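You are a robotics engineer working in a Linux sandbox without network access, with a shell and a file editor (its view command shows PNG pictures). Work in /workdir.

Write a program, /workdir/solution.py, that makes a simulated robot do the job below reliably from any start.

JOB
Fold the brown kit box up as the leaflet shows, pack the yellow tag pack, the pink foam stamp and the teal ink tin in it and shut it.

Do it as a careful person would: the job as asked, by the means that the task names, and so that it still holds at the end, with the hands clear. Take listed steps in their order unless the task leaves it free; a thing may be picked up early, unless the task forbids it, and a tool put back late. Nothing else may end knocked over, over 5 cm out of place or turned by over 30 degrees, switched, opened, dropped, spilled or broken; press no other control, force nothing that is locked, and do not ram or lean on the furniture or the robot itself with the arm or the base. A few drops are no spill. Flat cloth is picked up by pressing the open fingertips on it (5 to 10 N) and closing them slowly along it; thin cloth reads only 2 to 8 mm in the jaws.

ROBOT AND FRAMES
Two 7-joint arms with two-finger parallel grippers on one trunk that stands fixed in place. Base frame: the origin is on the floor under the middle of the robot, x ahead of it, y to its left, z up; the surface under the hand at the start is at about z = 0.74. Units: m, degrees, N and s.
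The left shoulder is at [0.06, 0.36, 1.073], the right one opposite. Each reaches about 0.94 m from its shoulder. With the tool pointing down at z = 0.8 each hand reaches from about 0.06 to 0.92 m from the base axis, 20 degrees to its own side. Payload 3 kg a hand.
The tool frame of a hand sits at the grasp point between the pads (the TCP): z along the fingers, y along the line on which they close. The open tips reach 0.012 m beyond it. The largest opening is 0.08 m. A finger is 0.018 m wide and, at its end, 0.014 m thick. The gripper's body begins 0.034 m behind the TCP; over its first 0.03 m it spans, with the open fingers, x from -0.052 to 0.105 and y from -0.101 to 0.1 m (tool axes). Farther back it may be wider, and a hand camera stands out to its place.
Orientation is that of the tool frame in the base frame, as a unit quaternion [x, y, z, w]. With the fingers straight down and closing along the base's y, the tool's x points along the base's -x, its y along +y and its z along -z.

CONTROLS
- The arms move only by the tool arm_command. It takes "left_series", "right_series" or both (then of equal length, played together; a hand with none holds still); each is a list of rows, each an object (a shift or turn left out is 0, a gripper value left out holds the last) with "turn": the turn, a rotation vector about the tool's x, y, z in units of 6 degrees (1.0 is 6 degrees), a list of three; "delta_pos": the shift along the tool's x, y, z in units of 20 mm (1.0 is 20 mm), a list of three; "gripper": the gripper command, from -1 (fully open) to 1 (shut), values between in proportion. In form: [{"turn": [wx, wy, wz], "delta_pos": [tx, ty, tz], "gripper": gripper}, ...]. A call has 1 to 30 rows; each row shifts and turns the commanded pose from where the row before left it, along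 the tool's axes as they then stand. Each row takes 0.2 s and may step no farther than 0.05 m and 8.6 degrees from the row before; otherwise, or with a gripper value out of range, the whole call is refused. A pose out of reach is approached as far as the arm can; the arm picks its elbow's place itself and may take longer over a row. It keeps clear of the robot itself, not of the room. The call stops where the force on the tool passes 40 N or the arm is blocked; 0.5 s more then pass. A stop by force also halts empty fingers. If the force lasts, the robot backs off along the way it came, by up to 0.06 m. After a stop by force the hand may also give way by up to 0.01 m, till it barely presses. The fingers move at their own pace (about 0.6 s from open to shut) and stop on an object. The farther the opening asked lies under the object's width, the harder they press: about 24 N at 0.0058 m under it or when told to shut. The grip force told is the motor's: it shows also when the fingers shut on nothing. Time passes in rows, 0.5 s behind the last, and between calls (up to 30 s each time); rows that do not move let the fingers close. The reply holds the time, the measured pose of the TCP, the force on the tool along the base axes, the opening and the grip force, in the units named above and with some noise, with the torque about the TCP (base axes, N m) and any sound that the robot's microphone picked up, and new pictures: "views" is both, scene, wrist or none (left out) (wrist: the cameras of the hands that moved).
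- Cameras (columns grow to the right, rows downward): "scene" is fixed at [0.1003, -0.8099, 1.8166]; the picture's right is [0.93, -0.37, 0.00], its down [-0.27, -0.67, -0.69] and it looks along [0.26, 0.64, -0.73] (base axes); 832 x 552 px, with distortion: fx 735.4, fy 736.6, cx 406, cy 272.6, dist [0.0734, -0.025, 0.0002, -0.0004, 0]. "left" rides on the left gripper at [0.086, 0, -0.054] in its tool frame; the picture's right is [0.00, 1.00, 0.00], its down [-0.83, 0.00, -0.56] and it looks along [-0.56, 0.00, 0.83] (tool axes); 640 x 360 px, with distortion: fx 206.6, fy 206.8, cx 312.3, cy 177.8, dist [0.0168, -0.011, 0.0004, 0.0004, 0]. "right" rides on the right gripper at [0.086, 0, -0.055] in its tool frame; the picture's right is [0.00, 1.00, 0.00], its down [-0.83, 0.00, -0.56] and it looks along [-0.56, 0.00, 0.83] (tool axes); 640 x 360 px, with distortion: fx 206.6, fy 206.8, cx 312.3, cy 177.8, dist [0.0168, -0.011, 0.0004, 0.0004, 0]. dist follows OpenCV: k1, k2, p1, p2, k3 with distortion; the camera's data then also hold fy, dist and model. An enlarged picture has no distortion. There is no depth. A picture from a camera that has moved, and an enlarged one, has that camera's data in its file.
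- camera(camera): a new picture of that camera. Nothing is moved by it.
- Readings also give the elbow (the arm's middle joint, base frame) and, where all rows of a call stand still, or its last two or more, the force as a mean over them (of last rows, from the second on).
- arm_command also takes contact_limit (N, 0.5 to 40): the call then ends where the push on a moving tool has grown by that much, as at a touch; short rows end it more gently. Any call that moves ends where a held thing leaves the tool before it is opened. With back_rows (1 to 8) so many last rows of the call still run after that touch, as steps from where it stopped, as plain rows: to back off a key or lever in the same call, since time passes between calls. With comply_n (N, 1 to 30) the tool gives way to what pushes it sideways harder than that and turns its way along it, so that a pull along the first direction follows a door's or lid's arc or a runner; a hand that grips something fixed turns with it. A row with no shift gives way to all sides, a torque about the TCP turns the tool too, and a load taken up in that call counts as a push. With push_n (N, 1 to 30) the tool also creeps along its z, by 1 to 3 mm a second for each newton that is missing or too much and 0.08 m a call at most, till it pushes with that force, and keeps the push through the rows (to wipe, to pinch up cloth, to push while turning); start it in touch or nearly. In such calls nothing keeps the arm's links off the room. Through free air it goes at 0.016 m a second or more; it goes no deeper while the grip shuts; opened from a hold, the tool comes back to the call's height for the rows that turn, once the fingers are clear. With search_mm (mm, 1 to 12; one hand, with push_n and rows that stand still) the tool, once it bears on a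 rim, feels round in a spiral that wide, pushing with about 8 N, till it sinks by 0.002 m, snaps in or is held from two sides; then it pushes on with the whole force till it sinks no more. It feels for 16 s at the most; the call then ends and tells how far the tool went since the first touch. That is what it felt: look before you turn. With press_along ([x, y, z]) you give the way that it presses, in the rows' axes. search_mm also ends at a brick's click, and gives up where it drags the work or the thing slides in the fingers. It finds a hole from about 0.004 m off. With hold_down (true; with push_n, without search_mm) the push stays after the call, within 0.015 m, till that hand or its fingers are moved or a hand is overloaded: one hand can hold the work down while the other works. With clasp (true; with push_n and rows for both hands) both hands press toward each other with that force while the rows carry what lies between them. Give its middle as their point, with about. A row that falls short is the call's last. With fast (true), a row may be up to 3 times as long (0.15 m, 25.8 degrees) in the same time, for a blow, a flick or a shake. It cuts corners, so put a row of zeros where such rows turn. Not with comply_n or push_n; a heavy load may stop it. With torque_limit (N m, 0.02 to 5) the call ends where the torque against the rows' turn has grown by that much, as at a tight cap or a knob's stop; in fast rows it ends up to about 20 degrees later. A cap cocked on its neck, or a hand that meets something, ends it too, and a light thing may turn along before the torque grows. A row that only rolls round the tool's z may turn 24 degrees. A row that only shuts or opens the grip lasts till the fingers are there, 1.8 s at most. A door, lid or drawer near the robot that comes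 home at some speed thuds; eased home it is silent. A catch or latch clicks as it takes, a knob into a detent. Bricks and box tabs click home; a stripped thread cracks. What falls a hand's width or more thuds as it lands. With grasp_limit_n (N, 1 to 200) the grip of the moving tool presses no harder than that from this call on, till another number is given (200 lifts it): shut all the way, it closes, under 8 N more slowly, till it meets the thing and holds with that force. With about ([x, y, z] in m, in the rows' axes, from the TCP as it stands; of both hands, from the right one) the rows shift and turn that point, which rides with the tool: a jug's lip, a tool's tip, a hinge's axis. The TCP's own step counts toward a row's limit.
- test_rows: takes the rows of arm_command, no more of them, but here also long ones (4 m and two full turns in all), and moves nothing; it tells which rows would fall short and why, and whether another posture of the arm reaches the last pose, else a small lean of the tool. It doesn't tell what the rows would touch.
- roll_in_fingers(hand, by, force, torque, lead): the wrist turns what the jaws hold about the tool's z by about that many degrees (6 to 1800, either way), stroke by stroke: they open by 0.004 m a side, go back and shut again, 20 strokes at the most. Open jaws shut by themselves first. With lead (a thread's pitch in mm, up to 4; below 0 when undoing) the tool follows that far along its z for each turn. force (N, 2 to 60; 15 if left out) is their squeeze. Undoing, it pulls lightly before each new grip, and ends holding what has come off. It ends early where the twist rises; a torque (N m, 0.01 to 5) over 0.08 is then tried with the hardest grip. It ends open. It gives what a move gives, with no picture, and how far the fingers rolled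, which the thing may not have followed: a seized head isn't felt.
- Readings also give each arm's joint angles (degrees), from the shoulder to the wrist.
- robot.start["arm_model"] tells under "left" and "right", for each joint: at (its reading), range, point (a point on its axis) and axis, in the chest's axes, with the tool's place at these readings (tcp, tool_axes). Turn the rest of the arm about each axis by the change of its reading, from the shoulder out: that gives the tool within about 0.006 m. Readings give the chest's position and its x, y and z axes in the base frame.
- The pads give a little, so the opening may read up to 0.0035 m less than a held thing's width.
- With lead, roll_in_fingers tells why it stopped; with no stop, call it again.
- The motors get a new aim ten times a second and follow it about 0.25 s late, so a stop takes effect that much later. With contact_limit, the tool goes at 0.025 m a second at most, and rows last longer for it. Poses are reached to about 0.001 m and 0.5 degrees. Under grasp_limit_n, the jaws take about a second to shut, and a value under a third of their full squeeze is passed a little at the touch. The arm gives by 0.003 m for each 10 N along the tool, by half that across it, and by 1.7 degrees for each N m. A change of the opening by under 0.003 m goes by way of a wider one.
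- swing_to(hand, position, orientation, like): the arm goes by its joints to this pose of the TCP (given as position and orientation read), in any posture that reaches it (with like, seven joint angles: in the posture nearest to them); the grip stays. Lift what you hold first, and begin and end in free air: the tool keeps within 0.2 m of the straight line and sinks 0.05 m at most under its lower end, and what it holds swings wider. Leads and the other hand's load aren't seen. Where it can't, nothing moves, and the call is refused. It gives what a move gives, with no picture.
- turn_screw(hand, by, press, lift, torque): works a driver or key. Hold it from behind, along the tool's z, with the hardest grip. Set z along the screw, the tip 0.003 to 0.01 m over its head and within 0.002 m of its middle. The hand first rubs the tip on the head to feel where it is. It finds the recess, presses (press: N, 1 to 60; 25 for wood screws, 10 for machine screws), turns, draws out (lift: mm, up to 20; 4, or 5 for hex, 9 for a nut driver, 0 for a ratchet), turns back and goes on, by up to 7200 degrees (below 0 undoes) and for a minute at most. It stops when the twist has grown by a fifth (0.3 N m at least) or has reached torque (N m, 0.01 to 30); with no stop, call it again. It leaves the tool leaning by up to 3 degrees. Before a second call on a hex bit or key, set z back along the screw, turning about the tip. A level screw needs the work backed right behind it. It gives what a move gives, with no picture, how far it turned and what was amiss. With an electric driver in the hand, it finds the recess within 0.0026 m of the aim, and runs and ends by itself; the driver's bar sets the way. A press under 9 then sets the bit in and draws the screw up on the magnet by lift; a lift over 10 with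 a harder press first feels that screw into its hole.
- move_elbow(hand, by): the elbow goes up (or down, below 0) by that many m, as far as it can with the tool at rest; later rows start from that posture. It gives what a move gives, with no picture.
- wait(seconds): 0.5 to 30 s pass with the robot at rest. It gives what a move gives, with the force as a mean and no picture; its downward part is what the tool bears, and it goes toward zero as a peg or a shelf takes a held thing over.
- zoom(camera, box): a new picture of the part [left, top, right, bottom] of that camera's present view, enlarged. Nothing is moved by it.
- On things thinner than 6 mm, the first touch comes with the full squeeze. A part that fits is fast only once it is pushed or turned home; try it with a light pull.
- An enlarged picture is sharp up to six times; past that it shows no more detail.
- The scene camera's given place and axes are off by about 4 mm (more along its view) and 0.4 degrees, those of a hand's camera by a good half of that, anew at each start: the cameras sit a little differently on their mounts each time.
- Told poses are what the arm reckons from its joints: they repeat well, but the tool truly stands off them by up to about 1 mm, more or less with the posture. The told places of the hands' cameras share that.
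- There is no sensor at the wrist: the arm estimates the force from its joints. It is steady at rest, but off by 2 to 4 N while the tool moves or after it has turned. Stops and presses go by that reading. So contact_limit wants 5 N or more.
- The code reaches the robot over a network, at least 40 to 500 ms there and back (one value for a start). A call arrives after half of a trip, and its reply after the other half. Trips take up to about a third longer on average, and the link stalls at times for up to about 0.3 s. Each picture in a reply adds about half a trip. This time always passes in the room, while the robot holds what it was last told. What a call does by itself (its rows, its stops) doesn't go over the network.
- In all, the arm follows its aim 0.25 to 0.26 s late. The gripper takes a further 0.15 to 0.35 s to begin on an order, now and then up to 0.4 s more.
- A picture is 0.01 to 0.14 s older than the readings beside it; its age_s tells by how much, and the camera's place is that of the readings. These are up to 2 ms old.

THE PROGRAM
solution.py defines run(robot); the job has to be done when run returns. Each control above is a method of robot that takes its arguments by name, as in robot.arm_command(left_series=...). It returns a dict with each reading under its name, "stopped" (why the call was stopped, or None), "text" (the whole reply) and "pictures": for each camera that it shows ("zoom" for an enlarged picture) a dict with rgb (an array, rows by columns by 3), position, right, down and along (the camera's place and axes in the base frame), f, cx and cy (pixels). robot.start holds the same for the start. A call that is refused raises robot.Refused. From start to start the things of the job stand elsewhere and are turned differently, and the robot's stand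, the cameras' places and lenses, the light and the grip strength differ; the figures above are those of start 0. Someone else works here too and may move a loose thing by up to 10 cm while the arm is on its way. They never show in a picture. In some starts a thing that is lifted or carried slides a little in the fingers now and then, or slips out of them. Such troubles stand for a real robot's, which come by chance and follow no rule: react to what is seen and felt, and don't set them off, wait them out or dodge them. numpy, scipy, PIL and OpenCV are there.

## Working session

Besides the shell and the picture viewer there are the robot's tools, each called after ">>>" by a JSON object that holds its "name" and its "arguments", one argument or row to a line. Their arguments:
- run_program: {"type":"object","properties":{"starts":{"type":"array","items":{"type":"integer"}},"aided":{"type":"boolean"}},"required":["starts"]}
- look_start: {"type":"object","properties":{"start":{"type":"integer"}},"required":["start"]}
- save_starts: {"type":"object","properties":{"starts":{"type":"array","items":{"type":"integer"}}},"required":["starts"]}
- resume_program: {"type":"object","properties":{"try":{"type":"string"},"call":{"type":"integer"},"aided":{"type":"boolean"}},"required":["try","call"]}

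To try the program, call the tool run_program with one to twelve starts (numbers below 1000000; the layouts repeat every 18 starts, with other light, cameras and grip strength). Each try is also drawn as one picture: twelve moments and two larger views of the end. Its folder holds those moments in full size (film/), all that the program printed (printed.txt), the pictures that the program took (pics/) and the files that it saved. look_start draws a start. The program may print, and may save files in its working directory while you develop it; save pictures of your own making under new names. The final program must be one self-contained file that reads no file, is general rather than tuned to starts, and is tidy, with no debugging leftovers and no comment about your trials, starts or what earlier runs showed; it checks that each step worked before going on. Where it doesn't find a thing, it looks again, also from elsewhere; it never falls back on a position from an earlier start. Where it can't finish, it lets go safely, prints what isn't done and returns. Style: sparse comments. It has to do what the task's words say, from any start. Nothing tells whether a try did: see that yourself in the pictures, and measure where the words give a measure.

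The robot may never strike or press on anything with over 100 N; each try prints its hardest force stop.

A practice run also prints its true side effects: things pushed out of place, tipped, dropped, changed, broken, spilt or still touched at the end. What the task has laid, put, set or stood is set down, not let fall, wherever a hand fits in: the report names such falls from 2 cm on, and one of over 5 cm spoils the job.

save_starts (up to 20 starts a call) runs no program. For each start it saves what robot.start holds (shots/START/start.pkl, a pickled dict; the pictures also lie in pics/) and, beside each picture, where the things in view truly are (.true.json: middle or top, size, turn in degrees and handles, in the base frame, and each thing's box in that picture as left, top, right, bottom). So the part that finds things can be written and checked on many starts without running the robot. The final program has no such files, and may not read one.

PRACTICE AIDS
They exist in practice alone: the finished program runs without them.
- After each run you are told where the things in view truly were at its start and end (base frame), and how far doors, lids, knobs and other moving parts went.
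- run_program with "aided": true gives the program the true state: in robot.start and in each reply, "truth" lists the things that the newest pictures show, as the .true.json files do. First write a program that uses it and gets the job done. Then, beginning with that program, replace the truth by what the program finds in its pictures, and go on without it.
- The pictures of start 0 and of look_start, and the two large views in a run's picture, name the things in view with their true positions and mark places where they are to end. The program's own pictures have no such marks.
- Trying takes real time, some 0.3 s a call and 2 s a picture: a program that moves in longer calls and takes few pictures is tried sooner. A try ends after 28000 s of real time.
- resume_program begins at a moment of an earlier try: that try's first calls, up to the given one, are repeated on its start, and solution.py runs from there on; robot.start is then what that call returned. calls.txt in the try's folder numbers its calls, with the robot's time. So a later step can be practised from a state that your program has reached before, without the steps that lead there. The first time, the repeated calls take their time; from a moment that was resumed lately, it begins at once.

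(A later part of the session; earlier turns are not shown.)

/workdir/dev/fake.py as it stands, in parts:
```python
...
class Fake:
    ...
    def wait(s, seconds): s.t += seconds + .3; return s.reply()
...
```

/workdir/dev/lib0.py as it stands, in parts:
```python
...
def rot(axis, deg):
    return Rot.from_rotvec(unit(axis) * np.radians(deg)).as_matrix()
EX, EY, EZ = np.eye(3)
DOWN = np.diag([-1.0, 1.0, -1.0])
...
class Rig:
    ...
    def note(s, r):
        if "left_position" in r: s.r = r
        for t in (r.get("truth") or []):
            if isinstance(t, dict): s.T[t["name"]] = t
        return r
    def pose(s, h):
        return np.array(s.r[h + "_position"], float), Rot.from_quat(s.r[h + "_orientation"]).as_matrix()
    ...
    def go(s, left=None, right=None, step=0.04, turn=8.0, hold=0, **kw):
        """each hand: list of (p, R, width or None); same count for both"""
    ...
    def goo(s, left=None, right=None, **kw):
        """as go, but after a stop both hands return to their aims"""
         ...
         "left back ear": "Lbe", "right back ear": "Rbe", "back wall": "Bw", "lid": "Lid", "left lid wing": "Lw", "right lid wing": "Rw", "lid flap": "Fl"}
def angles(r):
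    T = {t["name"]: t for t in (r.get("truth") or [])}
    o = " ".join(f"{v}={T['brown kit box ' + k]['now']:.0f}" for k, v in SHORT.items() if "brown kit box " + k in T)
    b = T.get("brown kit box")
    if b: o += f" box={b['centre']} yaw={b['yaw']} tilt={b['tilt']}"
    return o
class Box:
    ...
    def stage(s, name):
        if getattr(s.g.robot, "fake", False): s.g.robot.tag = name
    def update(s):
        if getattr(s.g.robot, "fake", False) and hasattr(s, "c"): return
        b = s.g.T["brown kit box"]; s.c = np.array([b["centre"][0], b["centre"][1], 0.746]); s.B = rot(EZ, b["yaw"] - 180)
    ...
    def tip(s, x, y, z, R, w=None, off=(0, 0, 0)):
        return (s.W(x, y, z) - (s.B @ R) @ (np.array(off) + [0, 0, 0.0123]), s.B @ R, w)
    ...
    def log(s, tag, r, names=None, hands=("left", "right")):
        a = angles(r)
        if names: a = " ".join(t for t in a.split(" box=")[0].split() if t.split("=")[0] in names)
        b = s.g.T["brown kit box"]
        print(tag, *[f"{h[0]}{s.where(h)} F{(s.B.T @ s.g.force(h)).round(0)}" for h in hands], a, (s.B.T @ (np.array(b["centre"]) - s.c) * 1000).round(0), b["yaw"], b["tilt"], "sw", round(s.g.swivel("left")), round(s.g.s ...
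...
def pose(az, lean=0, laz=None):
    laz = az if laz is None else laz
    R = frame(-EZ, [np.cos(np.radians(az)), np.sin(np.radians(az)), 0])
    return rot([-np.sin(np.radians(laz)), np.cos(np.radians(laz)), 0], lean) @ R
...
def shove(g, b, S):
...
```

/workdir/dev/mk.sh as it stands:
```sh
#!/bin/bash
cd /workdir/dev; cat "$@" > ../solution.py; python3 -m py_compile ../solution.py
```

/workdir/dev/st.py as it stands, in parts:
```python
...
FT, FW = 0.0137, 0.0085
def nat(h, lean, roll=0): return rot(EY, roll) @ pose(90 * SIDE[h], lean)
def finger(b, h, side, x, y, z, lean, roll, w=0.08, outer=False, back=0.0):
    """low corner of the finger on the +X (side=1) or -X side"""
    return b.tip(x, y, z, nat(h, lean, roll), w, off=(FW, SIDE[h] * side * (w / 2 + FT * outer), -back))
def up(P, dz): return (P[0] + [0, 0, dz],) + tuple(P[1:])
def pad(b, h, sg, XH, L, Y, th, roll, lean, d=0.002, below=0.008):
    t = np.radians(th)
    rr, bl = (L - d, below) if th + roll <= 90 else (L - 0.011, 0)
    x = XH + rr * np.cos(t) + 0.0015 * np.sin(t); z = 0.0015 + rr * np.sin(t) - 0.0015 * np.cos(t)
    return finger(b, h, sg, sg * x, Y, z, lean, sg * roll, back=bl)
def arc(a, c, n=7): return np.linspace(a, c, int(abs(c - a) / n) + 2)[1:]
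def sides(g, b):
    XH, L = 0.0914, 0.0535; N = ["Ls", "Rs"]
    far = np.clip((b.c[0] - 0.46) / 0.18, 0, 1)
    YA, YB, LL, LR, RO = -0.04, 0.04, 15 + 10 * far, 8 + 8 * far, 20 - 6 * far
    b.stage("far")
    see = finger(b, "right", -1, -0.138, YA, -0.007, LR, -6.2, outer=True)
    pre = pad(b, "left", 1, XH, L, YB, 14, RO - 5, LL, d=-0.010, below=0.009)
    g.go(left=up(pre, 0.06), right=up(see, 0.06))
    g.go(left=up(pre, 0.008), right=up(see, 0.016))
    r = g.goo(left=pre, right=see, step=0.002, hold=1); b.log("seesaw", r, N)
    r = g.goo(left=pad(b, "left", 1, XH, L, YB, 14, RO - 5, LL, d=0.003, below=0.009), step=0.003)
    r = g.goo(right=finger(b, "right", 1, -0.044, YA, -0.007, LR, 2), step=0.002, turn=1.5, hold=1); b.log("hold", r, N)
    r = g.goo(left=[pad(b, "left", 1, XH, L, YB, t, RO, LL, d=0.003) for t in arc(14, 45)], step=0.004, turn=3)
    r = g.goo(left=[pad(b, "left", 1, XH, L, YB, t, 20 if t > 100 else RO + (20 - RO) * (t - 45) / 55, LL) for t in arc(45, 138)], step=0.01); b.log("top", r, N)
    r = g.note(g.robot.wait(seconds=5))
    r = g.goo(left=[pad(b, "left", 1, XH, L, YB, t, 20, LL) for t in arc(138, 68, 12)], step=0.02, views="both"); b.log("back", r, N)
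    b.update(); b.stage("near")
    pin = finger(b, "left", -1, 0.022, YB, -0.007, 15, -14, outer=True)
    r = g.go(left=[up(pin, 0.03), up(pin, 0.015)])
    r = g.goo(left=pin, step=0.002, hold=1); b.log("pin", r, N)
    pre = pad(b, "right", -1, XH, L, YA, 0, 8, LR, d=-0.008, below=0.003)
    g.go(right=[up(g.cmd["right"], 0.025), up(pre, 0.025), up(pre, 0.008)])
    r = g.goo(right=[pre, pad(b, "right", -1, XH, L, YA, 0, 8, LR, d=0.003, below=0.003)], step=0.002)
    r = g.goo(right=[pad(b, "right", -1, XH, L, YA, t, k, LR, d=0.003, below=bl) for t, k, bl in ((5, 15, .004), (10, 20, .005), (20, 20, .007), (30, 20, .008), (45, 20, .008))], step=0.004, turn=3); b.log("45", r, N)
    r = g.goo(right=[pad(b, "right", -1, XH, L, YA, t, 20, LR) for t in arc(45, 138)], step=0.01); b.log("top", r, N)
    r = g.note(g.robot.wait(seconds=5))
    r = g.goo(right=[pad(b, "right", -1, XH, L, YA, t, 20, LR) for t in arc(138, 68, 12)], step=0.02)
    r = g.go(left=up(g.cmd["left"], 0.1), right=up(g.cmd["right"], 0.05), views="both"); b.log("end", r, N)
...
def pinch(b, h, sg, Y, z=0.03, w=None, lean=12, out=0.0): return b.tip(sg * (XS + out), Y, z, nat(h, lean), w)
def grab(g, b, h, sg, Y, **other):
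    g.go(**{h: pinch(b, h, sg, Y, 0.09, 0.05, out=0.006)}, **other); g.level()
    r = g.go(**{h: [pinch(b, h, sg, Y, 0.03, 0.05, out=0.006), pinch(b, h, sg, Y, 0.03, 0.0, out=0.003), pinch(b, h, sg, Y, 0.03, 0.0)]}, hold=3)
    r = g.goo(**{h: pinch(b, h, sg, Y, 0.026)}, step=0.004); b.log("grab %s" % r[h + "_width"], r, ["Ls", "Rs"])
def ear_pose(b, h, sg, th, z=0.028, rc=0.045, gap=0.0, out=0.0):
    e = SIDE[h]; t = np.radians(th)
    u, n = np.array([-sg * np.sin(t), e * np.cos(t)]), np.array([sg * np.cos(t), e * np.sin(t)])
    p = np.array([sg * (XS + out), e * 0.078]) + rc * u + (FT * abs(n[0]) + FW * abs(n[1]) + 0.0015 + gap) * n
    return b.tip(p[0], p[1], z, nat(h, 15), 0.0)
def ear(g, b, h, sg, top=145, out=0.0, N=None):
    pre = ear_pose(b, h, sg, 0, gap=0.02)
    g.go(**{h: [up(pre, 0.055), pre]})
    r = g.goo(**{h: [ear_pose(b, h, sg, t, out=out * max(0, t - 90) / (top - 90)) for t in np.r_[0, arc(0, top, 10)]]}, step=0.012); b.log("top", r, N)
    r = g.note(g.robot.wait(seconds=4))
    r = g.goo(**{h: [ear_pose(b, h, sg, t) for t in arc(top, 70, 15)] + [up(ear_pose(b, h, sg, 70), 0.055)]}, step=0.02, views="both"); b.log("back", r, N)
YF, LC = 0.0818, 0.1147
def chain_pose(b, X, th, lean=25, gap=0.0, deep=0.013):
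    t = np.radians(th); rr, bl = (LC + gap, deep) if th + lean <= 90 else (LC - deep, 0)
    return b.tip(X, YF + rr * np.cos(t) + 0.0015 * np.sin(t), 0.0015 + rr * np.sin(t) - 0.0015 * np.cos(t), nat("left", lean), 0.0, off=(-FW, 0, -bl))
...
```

View /tmp/s.png

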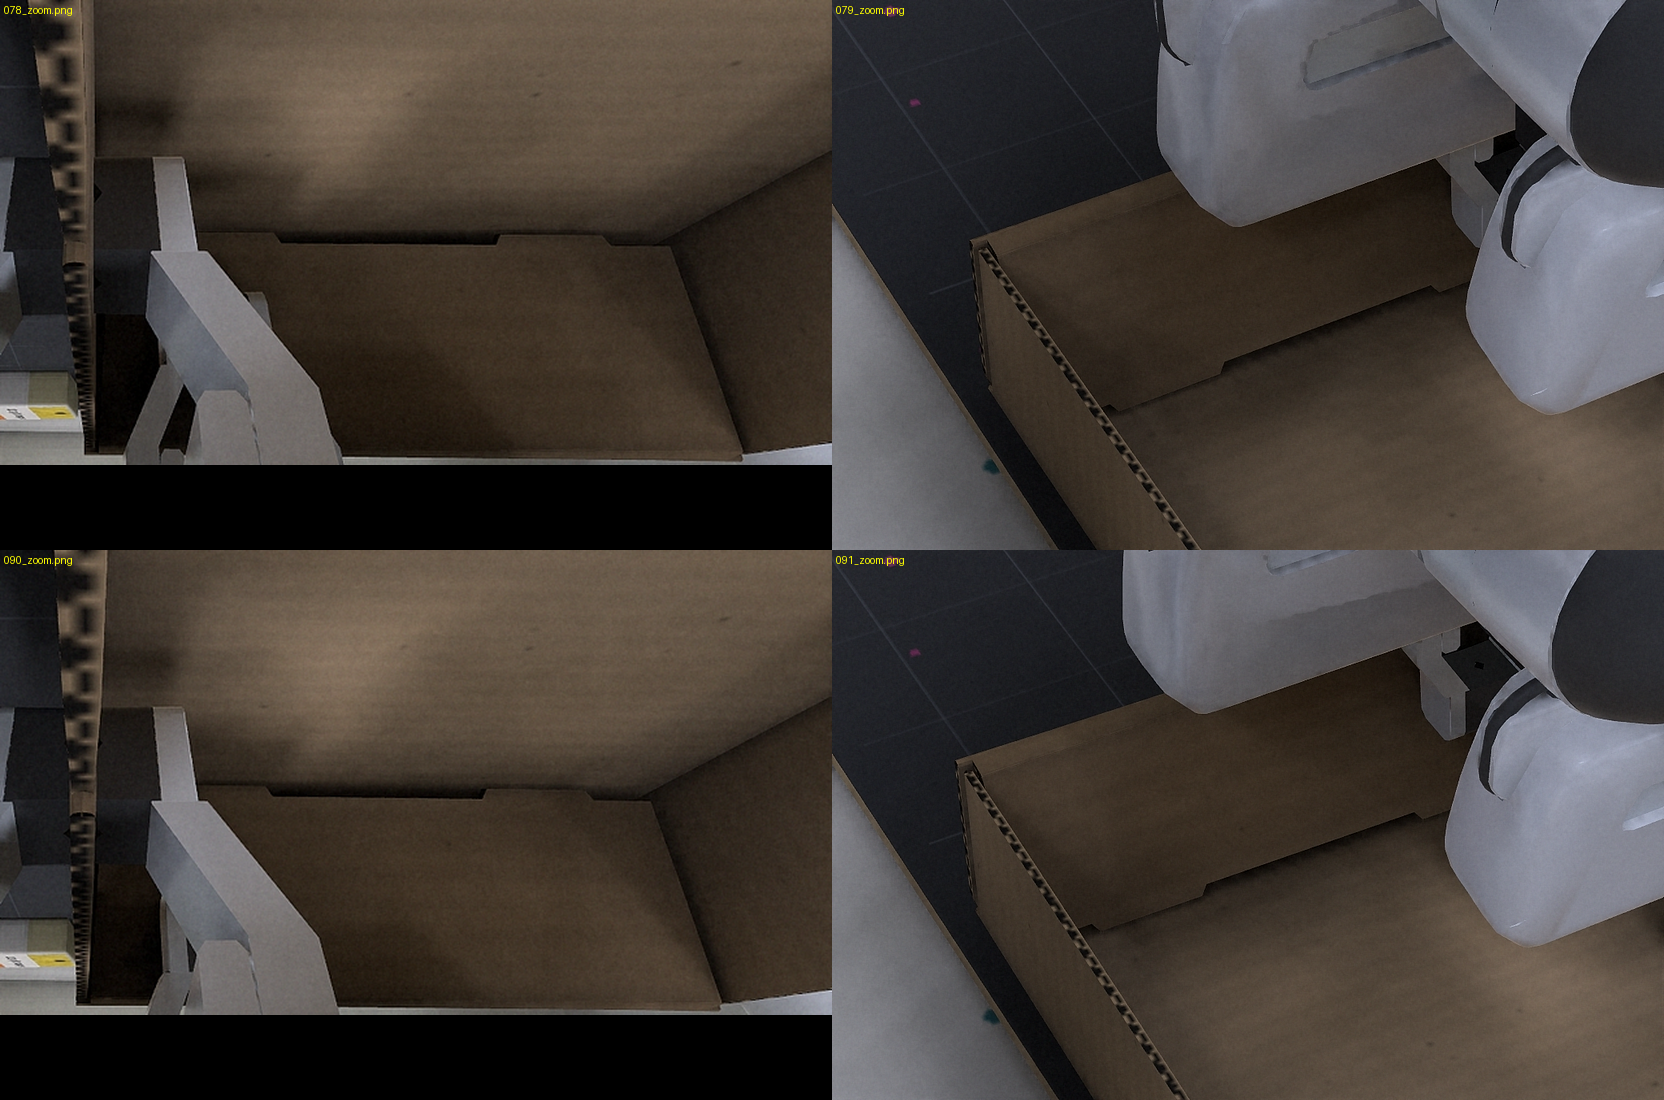

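```bash
cd /workdir/dev; python3 - <<'EOF'
s=open('lib0.py').read()
s=s.replace('''{T['brown kit box ' + k]['now']:.0f}"''','''{T['brown kit box ' + k]['now']:.{DEC}f}"''').replace('def angles(r):','DEC = 0\ndef angles(r):')
open('lib0.py','w').write(s)
EOF
cat > m.py <<'EOF'
def run(robot):
    global DEC; DEC = 1
    g = Rig(robot); b = Box(g); N = ["Lfe", "Rfe", "Fw", "Wt", "Iw"]; X = 0.06
    p, R = g.pose("left"); b.log("now", g.r, N, ("left",))
    p2, R2 = g.pose("right"); g.cmd["right"] = (p2 - [0, 0, 0.003], R2); g.go(right=g.cmd["right"])
    for dy, dz in ((-.003, 0), (-.006, 0), (-.009, 0), (-.012, 0), (-.012, -.009), (-.008, -.009), (-.004, -.009), (0, -.009), (.004, -.009), (.008, -.009), (.012, -.009), (.016, -.009), (.02, -.009), (.024, -.009), (.028, -.009), (.032, -.009)):
        r = g.go(left=(p + b.B @ [0, dy, dz], R), step=0.002); b.log("b", r, N, ("left",))
        if r["stopped"]: break
    robot.zoom(camera="right", box=[280, 190, 560, 347])
    robot.zoom(camera="scene", box=[300, 250, 440, 343])
EOF
./mk.sh lib0.py st.py m.py
```

```text
(no output)
```

>>> {"name": "resume_program", "arguments": {
  "try": "027_start3",
  "call": 55,
  "aided": true
}}

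```text
start 3: the program ran to its end; ended at 141 s after 19 calls; force stops 0; side effects: kit box inner is still touched; kit box left side is still touched; picture: runs/029_start3/film.png
truly, at the start (base frame, m): brown kit box middle [0.609, -0.034, 0.747], turned -177.0 degrees; yellow tag pack middle [0.66, 0.283, 0.755], turned 99.0 degrees; brown kit box inside top [0.609, -0.035, 0.749], turned -177.0 degrees; pink foam stamp middle [0.553, 0.217, 0.756], turned -99.0 degrees; teal ink tin middle [0.542, 0.294, 0.756], turned -83.0 degrees; brown kit box right side middle [0.491, -0.039, 0.747], turned to 0.0 degrees (shut 90.0, open 0.0); brown kit box right front ear middle [0.486, 0.068, 0.747], turned to -0.0 degrees (shut 90.0, open 0.0); brown kit box right back ear middle [0.496, -0.147, 0.747], turned to 0.0 degrees (shut 90.0, open 0.0); brown kit box inner wall middle [0.601, 0.134, 0.747], turned to -0.0 degrees (shut 90.0, open 0.0); brown kit box wall top middle [0.602, 0.104, 0.747], turned to -0.0 degrees (shut 90.0, open 0.0); brown kit box front wall middle [0.604, 0.074, 0.747], turned to -0.0 degrees (shut 90.0, open 0.0); brown kit box back wall middle [0.614, -0.142, 0.747], turned to -0.0 degrees (shut 90.0, open 0.0); brown kit box right lid wing middle [0.512, -0.253, 0.747], turned to 0.0 degrees (shut 90.0, open 0.0); brown kit box left front ear middle [0.722, 0.079, 0.747], turned to -0.0 degrees (shut 90.0, open 0.0); brown kit box lid middle [0.619, -0.245, 0.747], turned to 0.0 degrees (shut 90.0, open 0.0); black work board middle [0.7, -0.051, 0.743], turned -87.0 degrees
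truly, at the end (base frame, m): brown kit box middle [0.527, -0.018, 0.748], turned -180.0 degrees; yellow tag pack middle [0.66, 0.283, 0.755], turned 99.0 degrees; brown kit box inside top [0.527, -0.02, 0.75], turned -180.0 degrees; pink foam stamp middle [0.553, 0.217, 0.756], turned -99.0 degrees; teal ink tin middle [0.542, 0.294, 0.756], turned -83.0 degrees; brown kit box left side middle [0.619, -0.018, 0.775], turned to 90.2 degrees (shut 90.0, open 0.0); brown kit box inner wall middle [0.527, 0.049, 0.777], turned to 69.4 degrees (shut 90.0, open 0.0); brown kit box front wall middle [0.527, 0.064, 0.776], turned to 88.9 degrees (shut 90.0, open 0.0); brown kit box wall top middle [0.527, 0.06, 0.802], turned to 92.3 degrees (shut 90.0, open 0.0); brown kit box left back ear middle [0.62, -0.125, 0.774], turned to -0.2 degrees (shut 90.0, open 0.0); black work board middle [0.7, -0.051, 0.743], turned -87.0 degrees; brown kit box back wall middle [0.528, -0.126, 0.747], turned to 0.5 degrees (shut 90.0, open 0.0); brown kit box right front ear middle [0.465, 0.06, 0.776], turned to 89.5 degrees (shut 90.0, open 0.0); brown kit box right side middle [0.436, -0.019, 0.775], turned to 89.9 degrees (shut 90.0, open 0.0); brown kit box left lid wing middle [0.637, -0.232, 0.748], turned to 0.1 degrees (shut 90.0, open 0.0); brown kit box right back ear middle [0.437, -0.127, 0.774], turned to 0.4 degrees (shut 90.0, open 0.0)
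truly, parts that move: brown kit box right side turns from 90 (shut) to 0 (open) degrees: 0 at the start, 0 to 90.4 on the way, 89.9 at the end; brown kit box right front ear turns from 90 (shut) to 0 (open) degrees: -0 at the start, -0 to 89.5 on the way, 89.5 at the end; brown kit box right back ear turns from 90 (shut) to 0 (open) degrees: 0 at the start, 0 to 0.4 on the way, 0.4 at the end; brown kit box inner wall turns from 90 (shut) to 0 (open) degrees: -0 at the start, -0 to 69.4 on the way, 69.4 at the end; brown kit box wall top turns from 90 (shut) to 0 (open) degrees: -0 at the start, -0 to 98 on the way, 92.3 at the end; brown kit box front wall turns from 90 (shut) to 0 (open) degrees: -0 at the start, -0 to 90.2 on the way, 88.9 at the end; brown kit box back wall turns from 90 (shut) to 0 (open) degrees: -0 at the start, -0 to 0.5 on the way, 0.5 at the end; brown kit box right lid wing turns from 90 (shut) to 0 (open) degrees: 0 at the start, 0 to 0 on the way, 0 at the end
now l[57.6 51.8 22.5] F[-1. -8.  5.] Lfe=89.8 Fw=90.2 Wt=98.0 Iw=59.5 [0. 0. 1.] -177.0 0 sw 16 5
b l[57.7 51.4 20.2] F[ 0. -4.  2.] Lfe=89.6 Fw=89.9 Wt=97.6 Iw=60.5 [0. 0. 1.] -177.0 0 sw 16 5
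b l[57.7 48.1 19.1] F[-2. -3.  2.] Lfe=89.6 Fw=89.6 Wt=96.9 Iw=58.2 [0. 0. 2.] -177.0 0 sw 17 5
b l[58.  47.1 19.1] F[-2. -4.  2.] Lfe=89.6 Fw=89.4 Wt=96.7 Iw=57.1 [ 1. -0.  1.] -177.0 0 sw 16 5
SHORT left 8 4
b l[58.  46.7 19.5] F[-2. -4.  1.] Lfe=89.6 Fw=89.2 Wt=96.6 Iw=56.5 [ 1. -0.  1.] -177.0 0 sw 16 5
SHORT left 9 4
b l[58.  46.7 19.5] F[-2. -4.  2.] Lfe=89.6 Fw=88.8 Wt=96.6 Iw=56.5 [ 1. -0.  1.] -177.0 0 sw 16 5
b l[58.  46.7 19.5] F[-2. -4.  2.] Lfe=89.5 Fw=88.7 Wt=96.5 Iw=56.5 [ 1. -0.  1.] -177.0 0 sw 16 5
b l[57.6 50.  19. ] F[-1. -5.  2.] Lfe=89.6 Fw=88.8 Wt=96.9 Iw=60.7 [ 1. -0.  1.] -177.0 0 sw 16 5
b l[57.2 52.9 19.6] F[-2. -7.  1.] Lfe=89.6 Fw=88.9 Wt=96.9 Iw=62.8 [0. 1. 1.] -177.0 0 sw 16 5
b l[57.3 55.1 20.3] F[ -1. -11.   1.] Lfe=89.6 Fw=88.9 Wt=96.7 Iw=63.1 [0. 3. 2.] -177.0 0 sw 16 5
b l[57.  57.3 20.6] F[  0. -15.   1.] Lfe=89.6 Fw=88.9 Wt=96.5 Iw=63.5 [0. 5. 2.] -178.0 0 sw 16 5
b l[56.4 59.5 21.2] F[  1. -19.   1.] Lfe=89.6 Fw=88.9 Wt=96.2 Iw=63.9 [-1.  7.  2.] -178.0 0 sw 16 5
b l[56.3 61.5 21.9] F[  2. -23.   2.] Lfe=89.5 Fw=88.9 Wt=95.9 Iw=64.4 [-1.  9.  2.] -178.0 0 sw 16 5
b l[56.2 63.7 22.5] F[  1. -26.   2.] Lfe=89.5 Fw=88.9 Wt=95.3 Iw=65.1 [-1. 12.  2.] -178.0 0 sw 16 5
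b l[56.3 66.4 23.3] F[  1. -30.   2.] Lfe=89.5 Fw=88.9 Wt=94.6 Iw=66.2 [-1. 14.  2.] -179.0 0 sw 16 5
b l[56.5 68.4 23.6] F[  2. -33.   3.] Lfe=89.5 Fw=88.9 Wt=93.7 Iw=67.4 [-1. 16.  2.] -179.0 0 sw 16 5
b l[56.2 71.  24.6] F[  2. -35.   4.] Lfe=89.5 Fw=88.9 Wt=92.5 Iw=69.1 [-2. 19.  2.] -180.0 1 sw 16 5
```

```bash
cd /workdir/dev; cat >> st.py <<'EOF'
def fork(b, X, Y, z, roll, w, outer=False, back=0.0):
    """left hand closing along Y; a tip corner of its -Y finger"""
    return b.tip(X, Y, z, rot(EX, -roll) @ DOWN, w, off=(0, -(w / 2 + FT * outer), -back))
def chain2(b, X, th, roll=22, gap=0.0, deep=0.013):
    t = np.radians(th); rr, bl = (LC + gap, deep) if th + roll <= 90 else (LC - deep, 0)
    return fork(b, X, YF + rr * np.cos(t) + 0.0015 * np.sin(t), 0.0015 + rr * np.sin(t) - 0.0015 * np.cos(t), roll, 0.0, True, bl)
def over2(b, X, ph, w, r=0.046, roll=20):
    t = np.radians(ph)
    return fork(b, X, YF - r * np.sin(t) + 0.0015 * np.cos(t), 0.0545 + r * np.cos(t) + 0.0015 * np.sin(t), roll, w, True)
EOF
cat > m.py <<'EOF'
def run(robot):
    g = Rig(robot); b = Box(g); N = ["Rs", "Lfe", "Rfe", "Fw", "Wt", "Iw"]; X = -0.05; W = 0.048; L = ("left",)
    p2, R2 = g.pose("right"); g.cmd["right"] = (p2 - [0, 0, 0.0035], R2); g.go(right=g.cmd["right"])
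    g.go(left=[chain_pose(b, 0.06, t) for t in arc(90, 45)] + [chain_pose(b, 0.06, 45, gap=0.02)])
    r = g.go(left=[chain2(b, X, 40, gap=0.02), chain2(b, X, 40)]); b.log("there", r, N, L)
    r = g.go(left=[chain2(b, X, t) for t in arc(40, 90)], step=0.015); b.log("90", r, N, L)
    r = g.go(left=[over2(b, X, 0, W)], hold=3)
    for a, c in ((0, 30), (30, 50), (50, 68)):
        r = g.go(left=[over2(b, X, t, W) for t in arc(a, c, 6)], step=0.01); b.log("over%d" % c, r, N, L)
    for Y, z, ro in ((.042, .062, 18), (.039, .055, 16), (.038, .049, 14), (.037, .043, 12), (.037, .036, 8), (.037, .029, 4), (.038, .022, 0), (.046, .017, 0), (.054, .015, 0)):
        r = g.go(left=fork(b, X, Y, z, ro, W), step=0.003, turn=3); b.log("down", r, N, L)
        if r["stopped"]: return
    p, R = g.cmd["left"]
    r = g.go(left=(p, R, 0.0), hold=6, views="both"); b.log("squeeze", r, N); print(r["left_width"], r["left_finger_force"])
    r = g.note(robot.wait(seconds=3)); b.log("squeeze", r, N); print(r["left_width"], r["left_finger_force"], r["text"][-100:])
EOF
./mk.sh lib0.py st.py m.py
```

```text
(no output)
```

>>> {"name": "resume_program", "arguments": {
  "try": "026_start3",
  "call": 41,
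  "aided": true
}}

```text
start 3: the program ran to its end; ended at 123 s after 14 calls; force stops 1, the hardest at 47 N; side effects: kit box inner is still touched; kit box left side is still touched; picture: runs/030_start3/film.png
truly, at the start (base frame, m): brown kit box middle [0.609, -0.034, 0.747], turned -177.0 degrees; yellow tag pack middle [0.66, 0.283, 0.755], turned 99.0 degrees; brown kit box inside top [0.609, -0.035, 0.749], turned -177.0 degrees; pink foam stamp middle [0.553, 0.217, 0.756], turned -99.0 degrees; teal ink tin middle [0.542, 0.294, 0.756], turned -83.0 degrees; brown kit box right side middle [0.491, -0.039, 0.747], turned to 0.0 degrees (shut 90.0, open 0.0); brown kit box right front ear middle [0.486, 0.068, 0.747], turned to -0.0 degrees (shut 90.0, open 0.0); brown kit box right back ear middle [0.496, -0.147, 0.747], turned to 0.0 degrees (shut 90.0, open 0.0); brown kit box inner wall middle [0.601, 0.134, 0.747], turned to -0.0 degrees (shut 90.0, open 0.0); brown kit box wall top middle [0.602, 0.104, 0.747], turned to -0.0 degrees (shut 90.0, open 0.0); brown kit box front wall middle [0.604, 0.074, 0.747], turned to -0.0 degrees (shut 90.0, open 0.0); brown kit box back wall middle [0.614, -0.142, 0.747], turned to -0.0 degrees (shut 90.0, open 0.0); brown kit box right lid wing middle [0.512, -0.253, 0.747], turned to 0.0 degrees (shut 90.0, open 0.0); brown kit box left front ear middle [0.722, 0.079, 0.747], turned to -0.0 degrees (shut 90.0, open 0.0); brown kit box lid middle [0.619, -0.245, 0.747], turned to 0.0 degrees (shut 90.0, open 0.0); black work board middle [0.7, -0.051, 0.743], turned -87.0 degrees
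truly, at the end (base frame, m): brown kit box middle [0.529, -0.039, 0.747], turned -176.0 degrees; yellow tag pack middle [0.66, 0.283, 0.755], turned 99.0 degrees; brown kit box inside top [0.529, -0.041, 0.749], turned -176.0 degrees; brown kit box right front ear middle [0.46, 0.023, 0.774], turned to 111.5 degrees (shut 90.0, open 0.0); brown kit box left side middle [0.62, -0.033, 0.774], turned to 90.2 degrees (shut 90.0, open 0.0); brown kit box wall top middle [0.523, 0.038, 0.801], turned to 83.3 degrees (shut 90.0, open 0.0); brown kit box inner wall middle [0.526, 0.009, 0.798], turned to 12.4 degrees (shut 90.0, open 0.0); brown kit box front wall middle [0.523, 0.042, 0.774], turned to 90.6 degrees (shut 90.0, open 0.0); brown kit box left back ear middle [0.628, -0.14, 0.774], turned to -0.2 degrees (shut 90.0, open 0.0); brown kit box right side middle [0.438, -0.046, 0.774], turned to 90.1 degrees (shut 90.0, open 0.0); black work board middle [0.7, -0.051, 0.743], turned -87.0 degrees; brown kit box left front ear middle [0.586, 0.04, 0.774], turned to 96.5 degrees (shut 90.0, open 0.0); brown kit box back wall middle [0.537, -0.147, 0.747], turned to 0.0 degrees (shut 90.0, open 0.0); brown kit box left lid wing middle [0.652, -0.246, 0.748], turned to 0.1 degrees (shut 90.0, open 0.0); brown kit box right back ear middle [0.446, -0.153, 0.774], turned to 0.4 degrees (shut 90.0, open 0.0); brown kit box lid middle [0.544, -0.25, 0.747], turned to -0.0 degrees (shut 90.0, open 0.0)
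truly, parts that move: brown kit box right side turns from 90 (shut) to 0 (open) degrees: 0 at the start, -4.3 to 128.9 on the way, 90.1 at the end; brown kit box right front ear turns from 90 (shut) to 0 (open) degrees: -0 at the start, -0 to 147.9 on the way, 111.5 at the end; brown kit box right back ear turns from 90 (shut) to 0 (open) degrees: 0 at the start, 0 to 1.6 on the way, 0.4 at the end; brown kit box inner wall turns from 90 (shut) to 0 (open) degrees: -0 at the start, -0 to 16.4 on the way, 12.4 at the end; brown kit box wall top turns from 90 (shut) to 0 (open) degrees: -0 at the start, -0.1 to 83.3 on the way, 83.3 at the end; brown kit box front wall turns from 90 (shut) to 0 (open) degrees: -0 at the start, -0.6 to 91.3 on the way, 90.6 at the end; brown kit box back wall turns from 90 (shut) to 0 (open) degrees: -0 at the start, -0.1 to 2.1 on the way, 0 at the end; brown kit box right lid wing turns from 90 (shut) to 0 (open) degrees: 0 at the start, 0 to 0 on the way, 0 at the end
there l[-50.5 177.8  56.3] F[-1. -0. -0.] Rs=73 Lfe=86 Rfe=85 Fw=41 Wt=1 Iw=1 [0. 0. 1.] -177.0 0 sw 13 4
90 l[-49.9  95.6  97.9] F[-1.  0. -1.] Rs=73 Lfe=89 Rfe=88 Fw=86 Wt=4 Iw=4 [0. 0. 2.] -176.0 0 sw 9 4
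over30 l[-49.7  95.1  82. ] F[-2.  4.  1.] Rs=73 Lfe=91 Rfe=94 Fw=91 Wt=17 Iw=13 [-0. -1.  1.] -176.0 0 sw 10 4
over50 l[-49.6  82.5  73.3] F[-1.  5.  3.] Rs=73 Lfe=92 Rfe=100 Fw=91 Wt=35 Iw=13 [-0. -1.  1.] -176.0 0 sw 11 4
over68 l[-49.2  74.2  61.7] F[-3.  2.  4.] Rs=76 Lfe=92 Rfe=108 Fw=91 Wt=53 Iw=13 [-0. -1.  1.] -176.0 0 sw 12 4
down l[-48.8  65.1  56.3] F[-2.  5.  6.] Rs=81 Lfe=110 Rfe=114 Fw=91 Wt=66 Iw=12 [-0. -2.  1.] -176.0 0 sw 10 4
down l[-48.3  61.9  51.1] F[0. 5. 7.] Rs=86 Lfe=112 Rfe=118 Fw=91 Wt=76 Iw=12 [-0. -2.  1.] -176.0 0 sw 8 4
down l[-48.4  60.8  46.6] F[-1.  5. 10.] Rs=91 Lfe=110 Rfe=118 Fw=91 Wt=83 Iw=12 [-0. -2.  1.] -176.0 0 sw 7 4
down l[-48.1  60.4  46.1] F[-3.  9. 18.] Rs=92 Lfe=110 Rfe=118 Fw=91 Wt=82 Iw=15 [-0. -2.  1.] -176.0 0 sw 6 4
down l[-47.9  60.5  47. ] F[-8. 12. 33.] Rs=92 Lfe=110 Rfe=118 Fw=91 Wt=81 Iw=16 [-0. -2.  1.] -176.0 0 sw 3 4
STOPPED stopped in row 2 (left hand): the force on the tool passed its limit at 47 N (the readings
down l[-46.4  59.2  48.8] F[1. 1. 2.] Rs=90 Lfe=98 Rfe=112 Fw=91 Wt=83 Iw=12 [ 1. -2.  1.] -176.0 0 sw 3 4
```

```bash
cd /workdir/dev; cat >> st.py <<'EOF'
def fork2(b, X, Y, z, roll, w):
    """left hand closing along Y; the pad corner of its +Y finger"""
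    return b.tip(X, Y, z, rot(EX, -roll) @ DOWN, w, off=(0, w / 2, 0))
EOF
cat > m.py <<'EOF'
def run(robot):
    g = Rig(robot); b = Box(g); N = ["Rs", "Lfe", "Rfe", "Fw", "Wt", "Iw"]; X = -0.05; W = 0.04; L = ("left",)
    p2, R2 = g.pose("right"); g.cmd["right"] = (p2 - [0, 0, 0.003], R2); g.go(right=g.cmd["right"])
    g.go(left=[b.tip(0.04, 0.1, 0.12, nat("left", 10)), fork2(b, X, 0.118, 0.1, 35, W)])
    for Y, z, ro in ((.118, .042, 35), (.1, .042, 33), (.0845, .042, 30), (.0845, .036, 15), (.0845, .025, 5), (.0845, .016, 0), (.091, .015, 0), (.098, .015, 0)):
        r = g.go(left=fork2(b, X, Y, z, ro, W), step=0.005, turn=3); b.log("down", r, N, L)
        if r["stopped"]: return
    p, R = g.cmd["left"]
    r = g.go(left=(p, R, 0.0), hold=6, views="both"); b.log("squeeze", r, N); print(r["left_width"], r["left_finger_force"])
    r = g.note(robot.wait(seconds=3)); b.log("squeeze", r, N); print(r["left_width"], r["left_finger_force"], r["text"][-100:])
    robot.zoom(camera="right", box=[280, 190, 560, 347])
    robot.zoom(camera="scene", box=[300, 250, 440, 343])
EOF
./mk.sh lib0.py st.py m.py
```

```text
(no output)
```

>>> {"name": "resume_program", "arguments": {
  "try": "027_start3",
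  "call": 59,
  "aided": true
}}

```text
start 3: the program ran to its end; ended at 139 s after 6 calls; force stops 1, the hardest at 45 N; side effects: kit box front is still touched; kit box inner is still touched; kit box left side is still touched; picture: runs/031_start3/film.png
truly, at the start (base frame, m): brown kit box middle [0.609, -0.034, 0.747], turned -177.0 degrees; yellow tag pack middle [0.66, 0.283, 0.755], turned 99.0 degrees; brown kit box inside top [0.609, -0.035, 0.749], turned -177.0 degrees; pink foam stamp middle [0.553, 0.217, 0.756], turned -99.0 degrees; teal ink tin middle [0.542, 0.294, 0.756], turned -83.0 degrees; brown kit box right side middle [0.491, -0.039, 0.747], turned to 0.0 degrees (shut 90.0, open 0.0); brown kit box right front ear middle [0.486, 0.068, 0.747], turned to -0.0 degrees (shut 90.0, open 0.0); brown kit box right back ear middle [0.496, -0.147, 0.747], turned to 0.0 degrees (shut 90.0, open 0.0); brown kit box inner wall middle [0.601, 0.134, 0.747], turned to -0.0 degrees (shut 90.0, open 0.0); brown kit box wall top middle [0.602, 0.104, 0.747], turned to -0.0 degrees (shut 90.0, open 0.0); brown kit box front wall middle [0.604, 0.074, 0.747], turned to -0.0 degrees (shut 90.0, open 0.0); brown kit box back wall middle [0.614, -0.142, 0.747], turned to -0.0 degrees (shut 90.0, open 0.0); brown kit box right lid wing middle [0.512, -0.253, 0.747], turned to 0.0 degrees (shut 90.0, open 0.0); brown kit box left front ear middle [0.722, 0.079, 0.747], turned to -0.0 degrees (shut 90.0, open 0.0); brown kit box lid middle [0.619, -0.245, 0.747], turned to 0.0 degrees (shut 90.0, open 0.0); black work board middle [0.7, -0.051, 0.743], turned -87.0 degrees
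truly, at the end (base frame, m): brown kit box middle [0.532, -0.042, 0.747], turned -176.0 degrees; yellow tag pack middle [0.66, 0.283, 0.755], turned 99.0 degrees; brown kit box inside top [0.532, -0.044, 0.749], turned -176.0 degrees; brown kit box right front ear middle [0.458, 0.023, 0.78], turned to 107.6 degrees (shut 90.0, open 0.0); brown kit box left side middle [0.623, -0.036, 0.774], turned to 90.5 degrees (shut 90.0, open 0.0); brown kit box inner wall middle [0.528, 0.011, 0.81], turned to 34.2 degrees (shut 90.0, open 0.0); brown kit box wall top middle [0.527, 0.039, 0.803], turned to 48.4 degrees (shut 90.0, open 0.0); brown kit box left back ear middle [0.629, -0.144, 0.774], turned to -0.2 degrees (shut 90.0, open 0.0); brown kit box front wall middle [0.527, 0.041, 0.774], turned to 87.5 degrees (shut 90.0, open 0.0); black work board middle [0.7, -0.051, 0.743], turned -87.0 degrees; brown kit box right side middle [0.435, -0.048, 0.774], turned to 77.3 degrees (shut 90.0, open 0.0); brown kit box back wall middle [0.538, -0.15, 0.747], turned to -0.0 degrees (shut 90.0, open 0.0); brown kit box left front ear middle [0.589, 0.04, 0.774], turned to 89.5 degrees (shut 90.0, open 0.0); brown kit box left lid wing middle [0.652, -0.25, 0.748], turned to 0.1 degrees (shut 90.0, open 0.0); brown kit box right back ear middle [0.441, -0.155, 0.773], turned to 0.4 degrees (shut 90.0, open 0.0); brown kit box lid middle [0.545, -0.253, 0.747], turned to -0.0 degrees (shut 90.0, open 0.0)
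truly, parts that move: brown kit box right side turns from 90 (shut) to 0 (open) degrees: 0 at the start, 0 to 90.4 on the way, 77.3 at the end; brown kit box right front ear turns from 90 (shut) to 0 (open) degrees: -0 at the start, -0 to 107.8 on the way, 107.6 at the end; brown kit box right back ear turns from 90 (shut) to 0 (open) degrees: 0 at the start, 0 to 0.4 on the way, 0.4 at the end; brown kit box inner wall turns from 90 (shut) to 0 (open) degrees: -0 at the start, -0 to 63 on the way, 34.2 at the end; brown kit box wall top turns from 90 (shut) to 0 (open) degrees: -0 at the start, -0 to 98 on the way, 48.4 at the end; brown kit box front wall turns from 90 (shut) to 0 (open) degrees: -0 at the start, -0 to 90.2 on the way, 87.5 at the end; brown kit box back wall turns from 90 (shut) to 0 (open) degrees: -0 at the start, -0.1 to -0 on the way, -0 at the end; brown kit box right lid wing turns from 90 (shut) to 0 (open) degrees: 0 at the start, 0 to 0 on the way, 0 at the end
down l[-49.7 101.8  53.7] F[ 0. -1.  1.] Rs=74 Lfe=87 Rfe=85 Fw=48 Wt=66 Iw=36 [0. 0. 1.] -177.0 0 sw 32 5
down l[-49.2  87.2  58.2] F[-3.  9. 16.] Rs=74 Lfe=88 Rfe=85 Fw=62 Wt=60 Iw=34 [ 1. -2.  1.] -177.0 0 sw 28 5
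down l[-49.5  68.7  63.2] F[-5.  6. 28.] Rs=75 Lfe=89 Rfe=101 Fw=83 Wt=50 Iw=30 [ 1. -2.  2.] -176.0 0 sw 22 5
STOPPED stopped in row 5 (left hand): the force on the tool passed its limit at 45 N (the readings
down l[-47.6  61.5  60.4] F[0. 0. 5.] Rs=77 Lfe=90 Rfe=108 Fw=88 Wt=48 Iw=34 [ 2. -3.  1.] -176.0 0 sw 7 5
```

```bash
cd /workdir/dev; python3 - <<'EOF'
s=open('st.py').read()
s=s.replace('arc(45, 138)','arc(45, TOP)').replace('arc(138, 68, 12)','arc(TOP, 80, 12)').replace('def sides(g, b):','TOP = 156\ndef sides(g, b):').replace('N = ["Ls", "Rs"]\n    far','N = ["Ls", "Rs", "Lfe", "Rfe"]\n    far')
s=s.replace('pin = finger(b, "left", -1, 0.022, YB, -0.007, 15, -14, outer=True)','pin = finger(b, "left", -1, 0.022, YB, -0.009, 15, -14, outer=True)')
s=s.replace('''[pad(b, "right", -1, XH, L, YA, t, k, LR, d=0.003, below=bl) for t, k, bl in ((5, 15, .004), (10, 20, .005), (20, 20, .007), (30, 20, .008), (45, 20, .008))]''','''[pad(b, "right", -1, XH, L, YA, t, k, LR, d=d, below=bl) for t, k, bl, d in ((5, 15, .004, .003), (10, 20, .005, .0025), (20, 20, .007, .0015), (30, 20, .008, .001), (45, 20, .008, .001))]''')
s=s.replace('''    pre = ear_pose(b, h, sg, 0, gap=0.02)''','''    pre = ear_pose(b, h, sg, -35, gap=0.005)''').replace('np.r_[0, arc(0, top, 10)]','arc(-35, top, 10)')
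s+='''
def front2(g, b):
    N = ["Rs", "Lfe", "Rfe", "Fw", "Wt", "Iw"]; X = 0.06; Y = -0.04; L = ("left",)
    lifted = pinch(b, "right", 1, Y, 0.03 + 0.032, lean=12 + 4.5)
    under = lambda gap: fork(b, X, 0.199 + gap, 0.046, 22, 0.0, True, 0.013)
    g.go(left=up(under(0.014), 0.04))
    r = g.goo(left=under(0.014), right=lifted, step=0.008); b.log("lifted", r, N)
    r = g.goo(left=under(0.001), step=0.004); b.log("under", r, N)
    r = g.goo(left=chain2(b, X, 23, gap=-0.001), right=pinch(b, "right", 1, Y, 0.026), step=0.003, hold=1); b.log("lowered", r, N)
    r = g.goo(left=[chain2(b, X, t) for t in arc(23, 70, 5)], step=0.01); b.log("70", r, N, L)
    X = -0.05
    r = g.goo(left=[chain2(b, X, 70)] + [chain2(b, X, t) for t in arc(70, 90, 5)], step=0.02); b.log("90", r, N, L)
def roll(g, b):
    N = ["Rs", "Lfe", "Rfe", "Fw", "Wt", "Iw"]; X = -0.05; W = 0.044; L = ("left",)
    r = g.go(left=[over2(b, X, 0, W, r=0.05)], hold=3)
    for a, c in ((0, 30), (30, 50), (50, 62)):
        r = g.go(left=[over2(b, X, t, W, r=0.05 - t / 62 * 0.006) for t in arc(a, c, 6)], step=0.01); b.log("over%d" % c, r, N, L)
    for Y, z, ro in ((.0875, .054, 20), (.0865, .046, 18), (.0855, .040, 15), (.085, .034, 12), (.085, .028, 8), (.085, .022, 4), (.085, .016, 0), (.092, .015, 0), (.1, .015, 0)):
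        r = g.go(left=fork2(b, X, Y, z, ro, W), step=0.003, turn=3); b.log("down", r, N, L)
        if r["stopped"]: return
    p, R = g.cmd["left"]
    r = g.go(left=(p, R, 0.0), hold=6, views="both"); b.log("squeeze", r, N); print(r["left_width"], r["left_finger_force"])
    r = g.note(g.robot.wait(seconds=3)); b.log("squeeze", r, N); print(r["left_width"], r["left_finger_force"], r["text"][-100:])
'''
open('st.py','w').write(s)
EOF
cat > m.py <<'EOF'
def run(robot):
    g = Rig(robot); b = Box(g); N = ["Ls", "Rs", "Lfe", "Rfe"]
    b.stage("shove"); shove(g, b, 0.08)
    g.go(left=b.tip(0.05, 0.15, 0.12, nat("left", 10), 0.08), right=b.tip(-0.05, -0.2, 0.12, nat("right", 10), 0.08))
    sides(g, b); b.update(); b.stage("ears")
    grab(g, b, "right", 1, -0.04, left=up(ear_pose(b, "left", -1, -35, gap=0.005), 0.08))
    ear(g, b, "left", -1, out=0.005, N=N)
    ear(g, b, "left", 1, N=N)
    b.stage("front"); front2(g, b); b.stage("roll"); roll(g, b)
EOF
./mk.sh lib0.py st.py m.py; python3 fake.py
```

```text
shove    Jr=8:q4@2 swl=21@16 swr=9@8 wall=-3@11 leaf=1:rblock@2
far      Jr=8:q4@2 swl=34@16 swr=18@16 wall=29@11 arm=32:body-l7@2 hand=16:block-body@2 zl=16:cam@16 zr=21:cam@16
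near     Jr=4:q6@11 swl=32@16 swr=18@16 sir=-19@7 wall=56@11 arm=10:l5b-block@7 hand=17:body-block@2 zl=20:body@7 zr=21:cam@16
ears     Jl=0:q3@4 swl=19@16 sil=-17@7 swr=16@8 sir=-14@2 wall=43@11 arm=0:l5b-l5b@4 hand=10:block-block@2
front    swl=15@8 sil=-20@7 swr=13@11 wall=42@8 arm=9:body-l5b@8
roll     swl=11@2 sil=-19@4 swr=11@11 wall=73@11 arm=0:l6-l5b@2 hand=13:body-body@2
time 136
```

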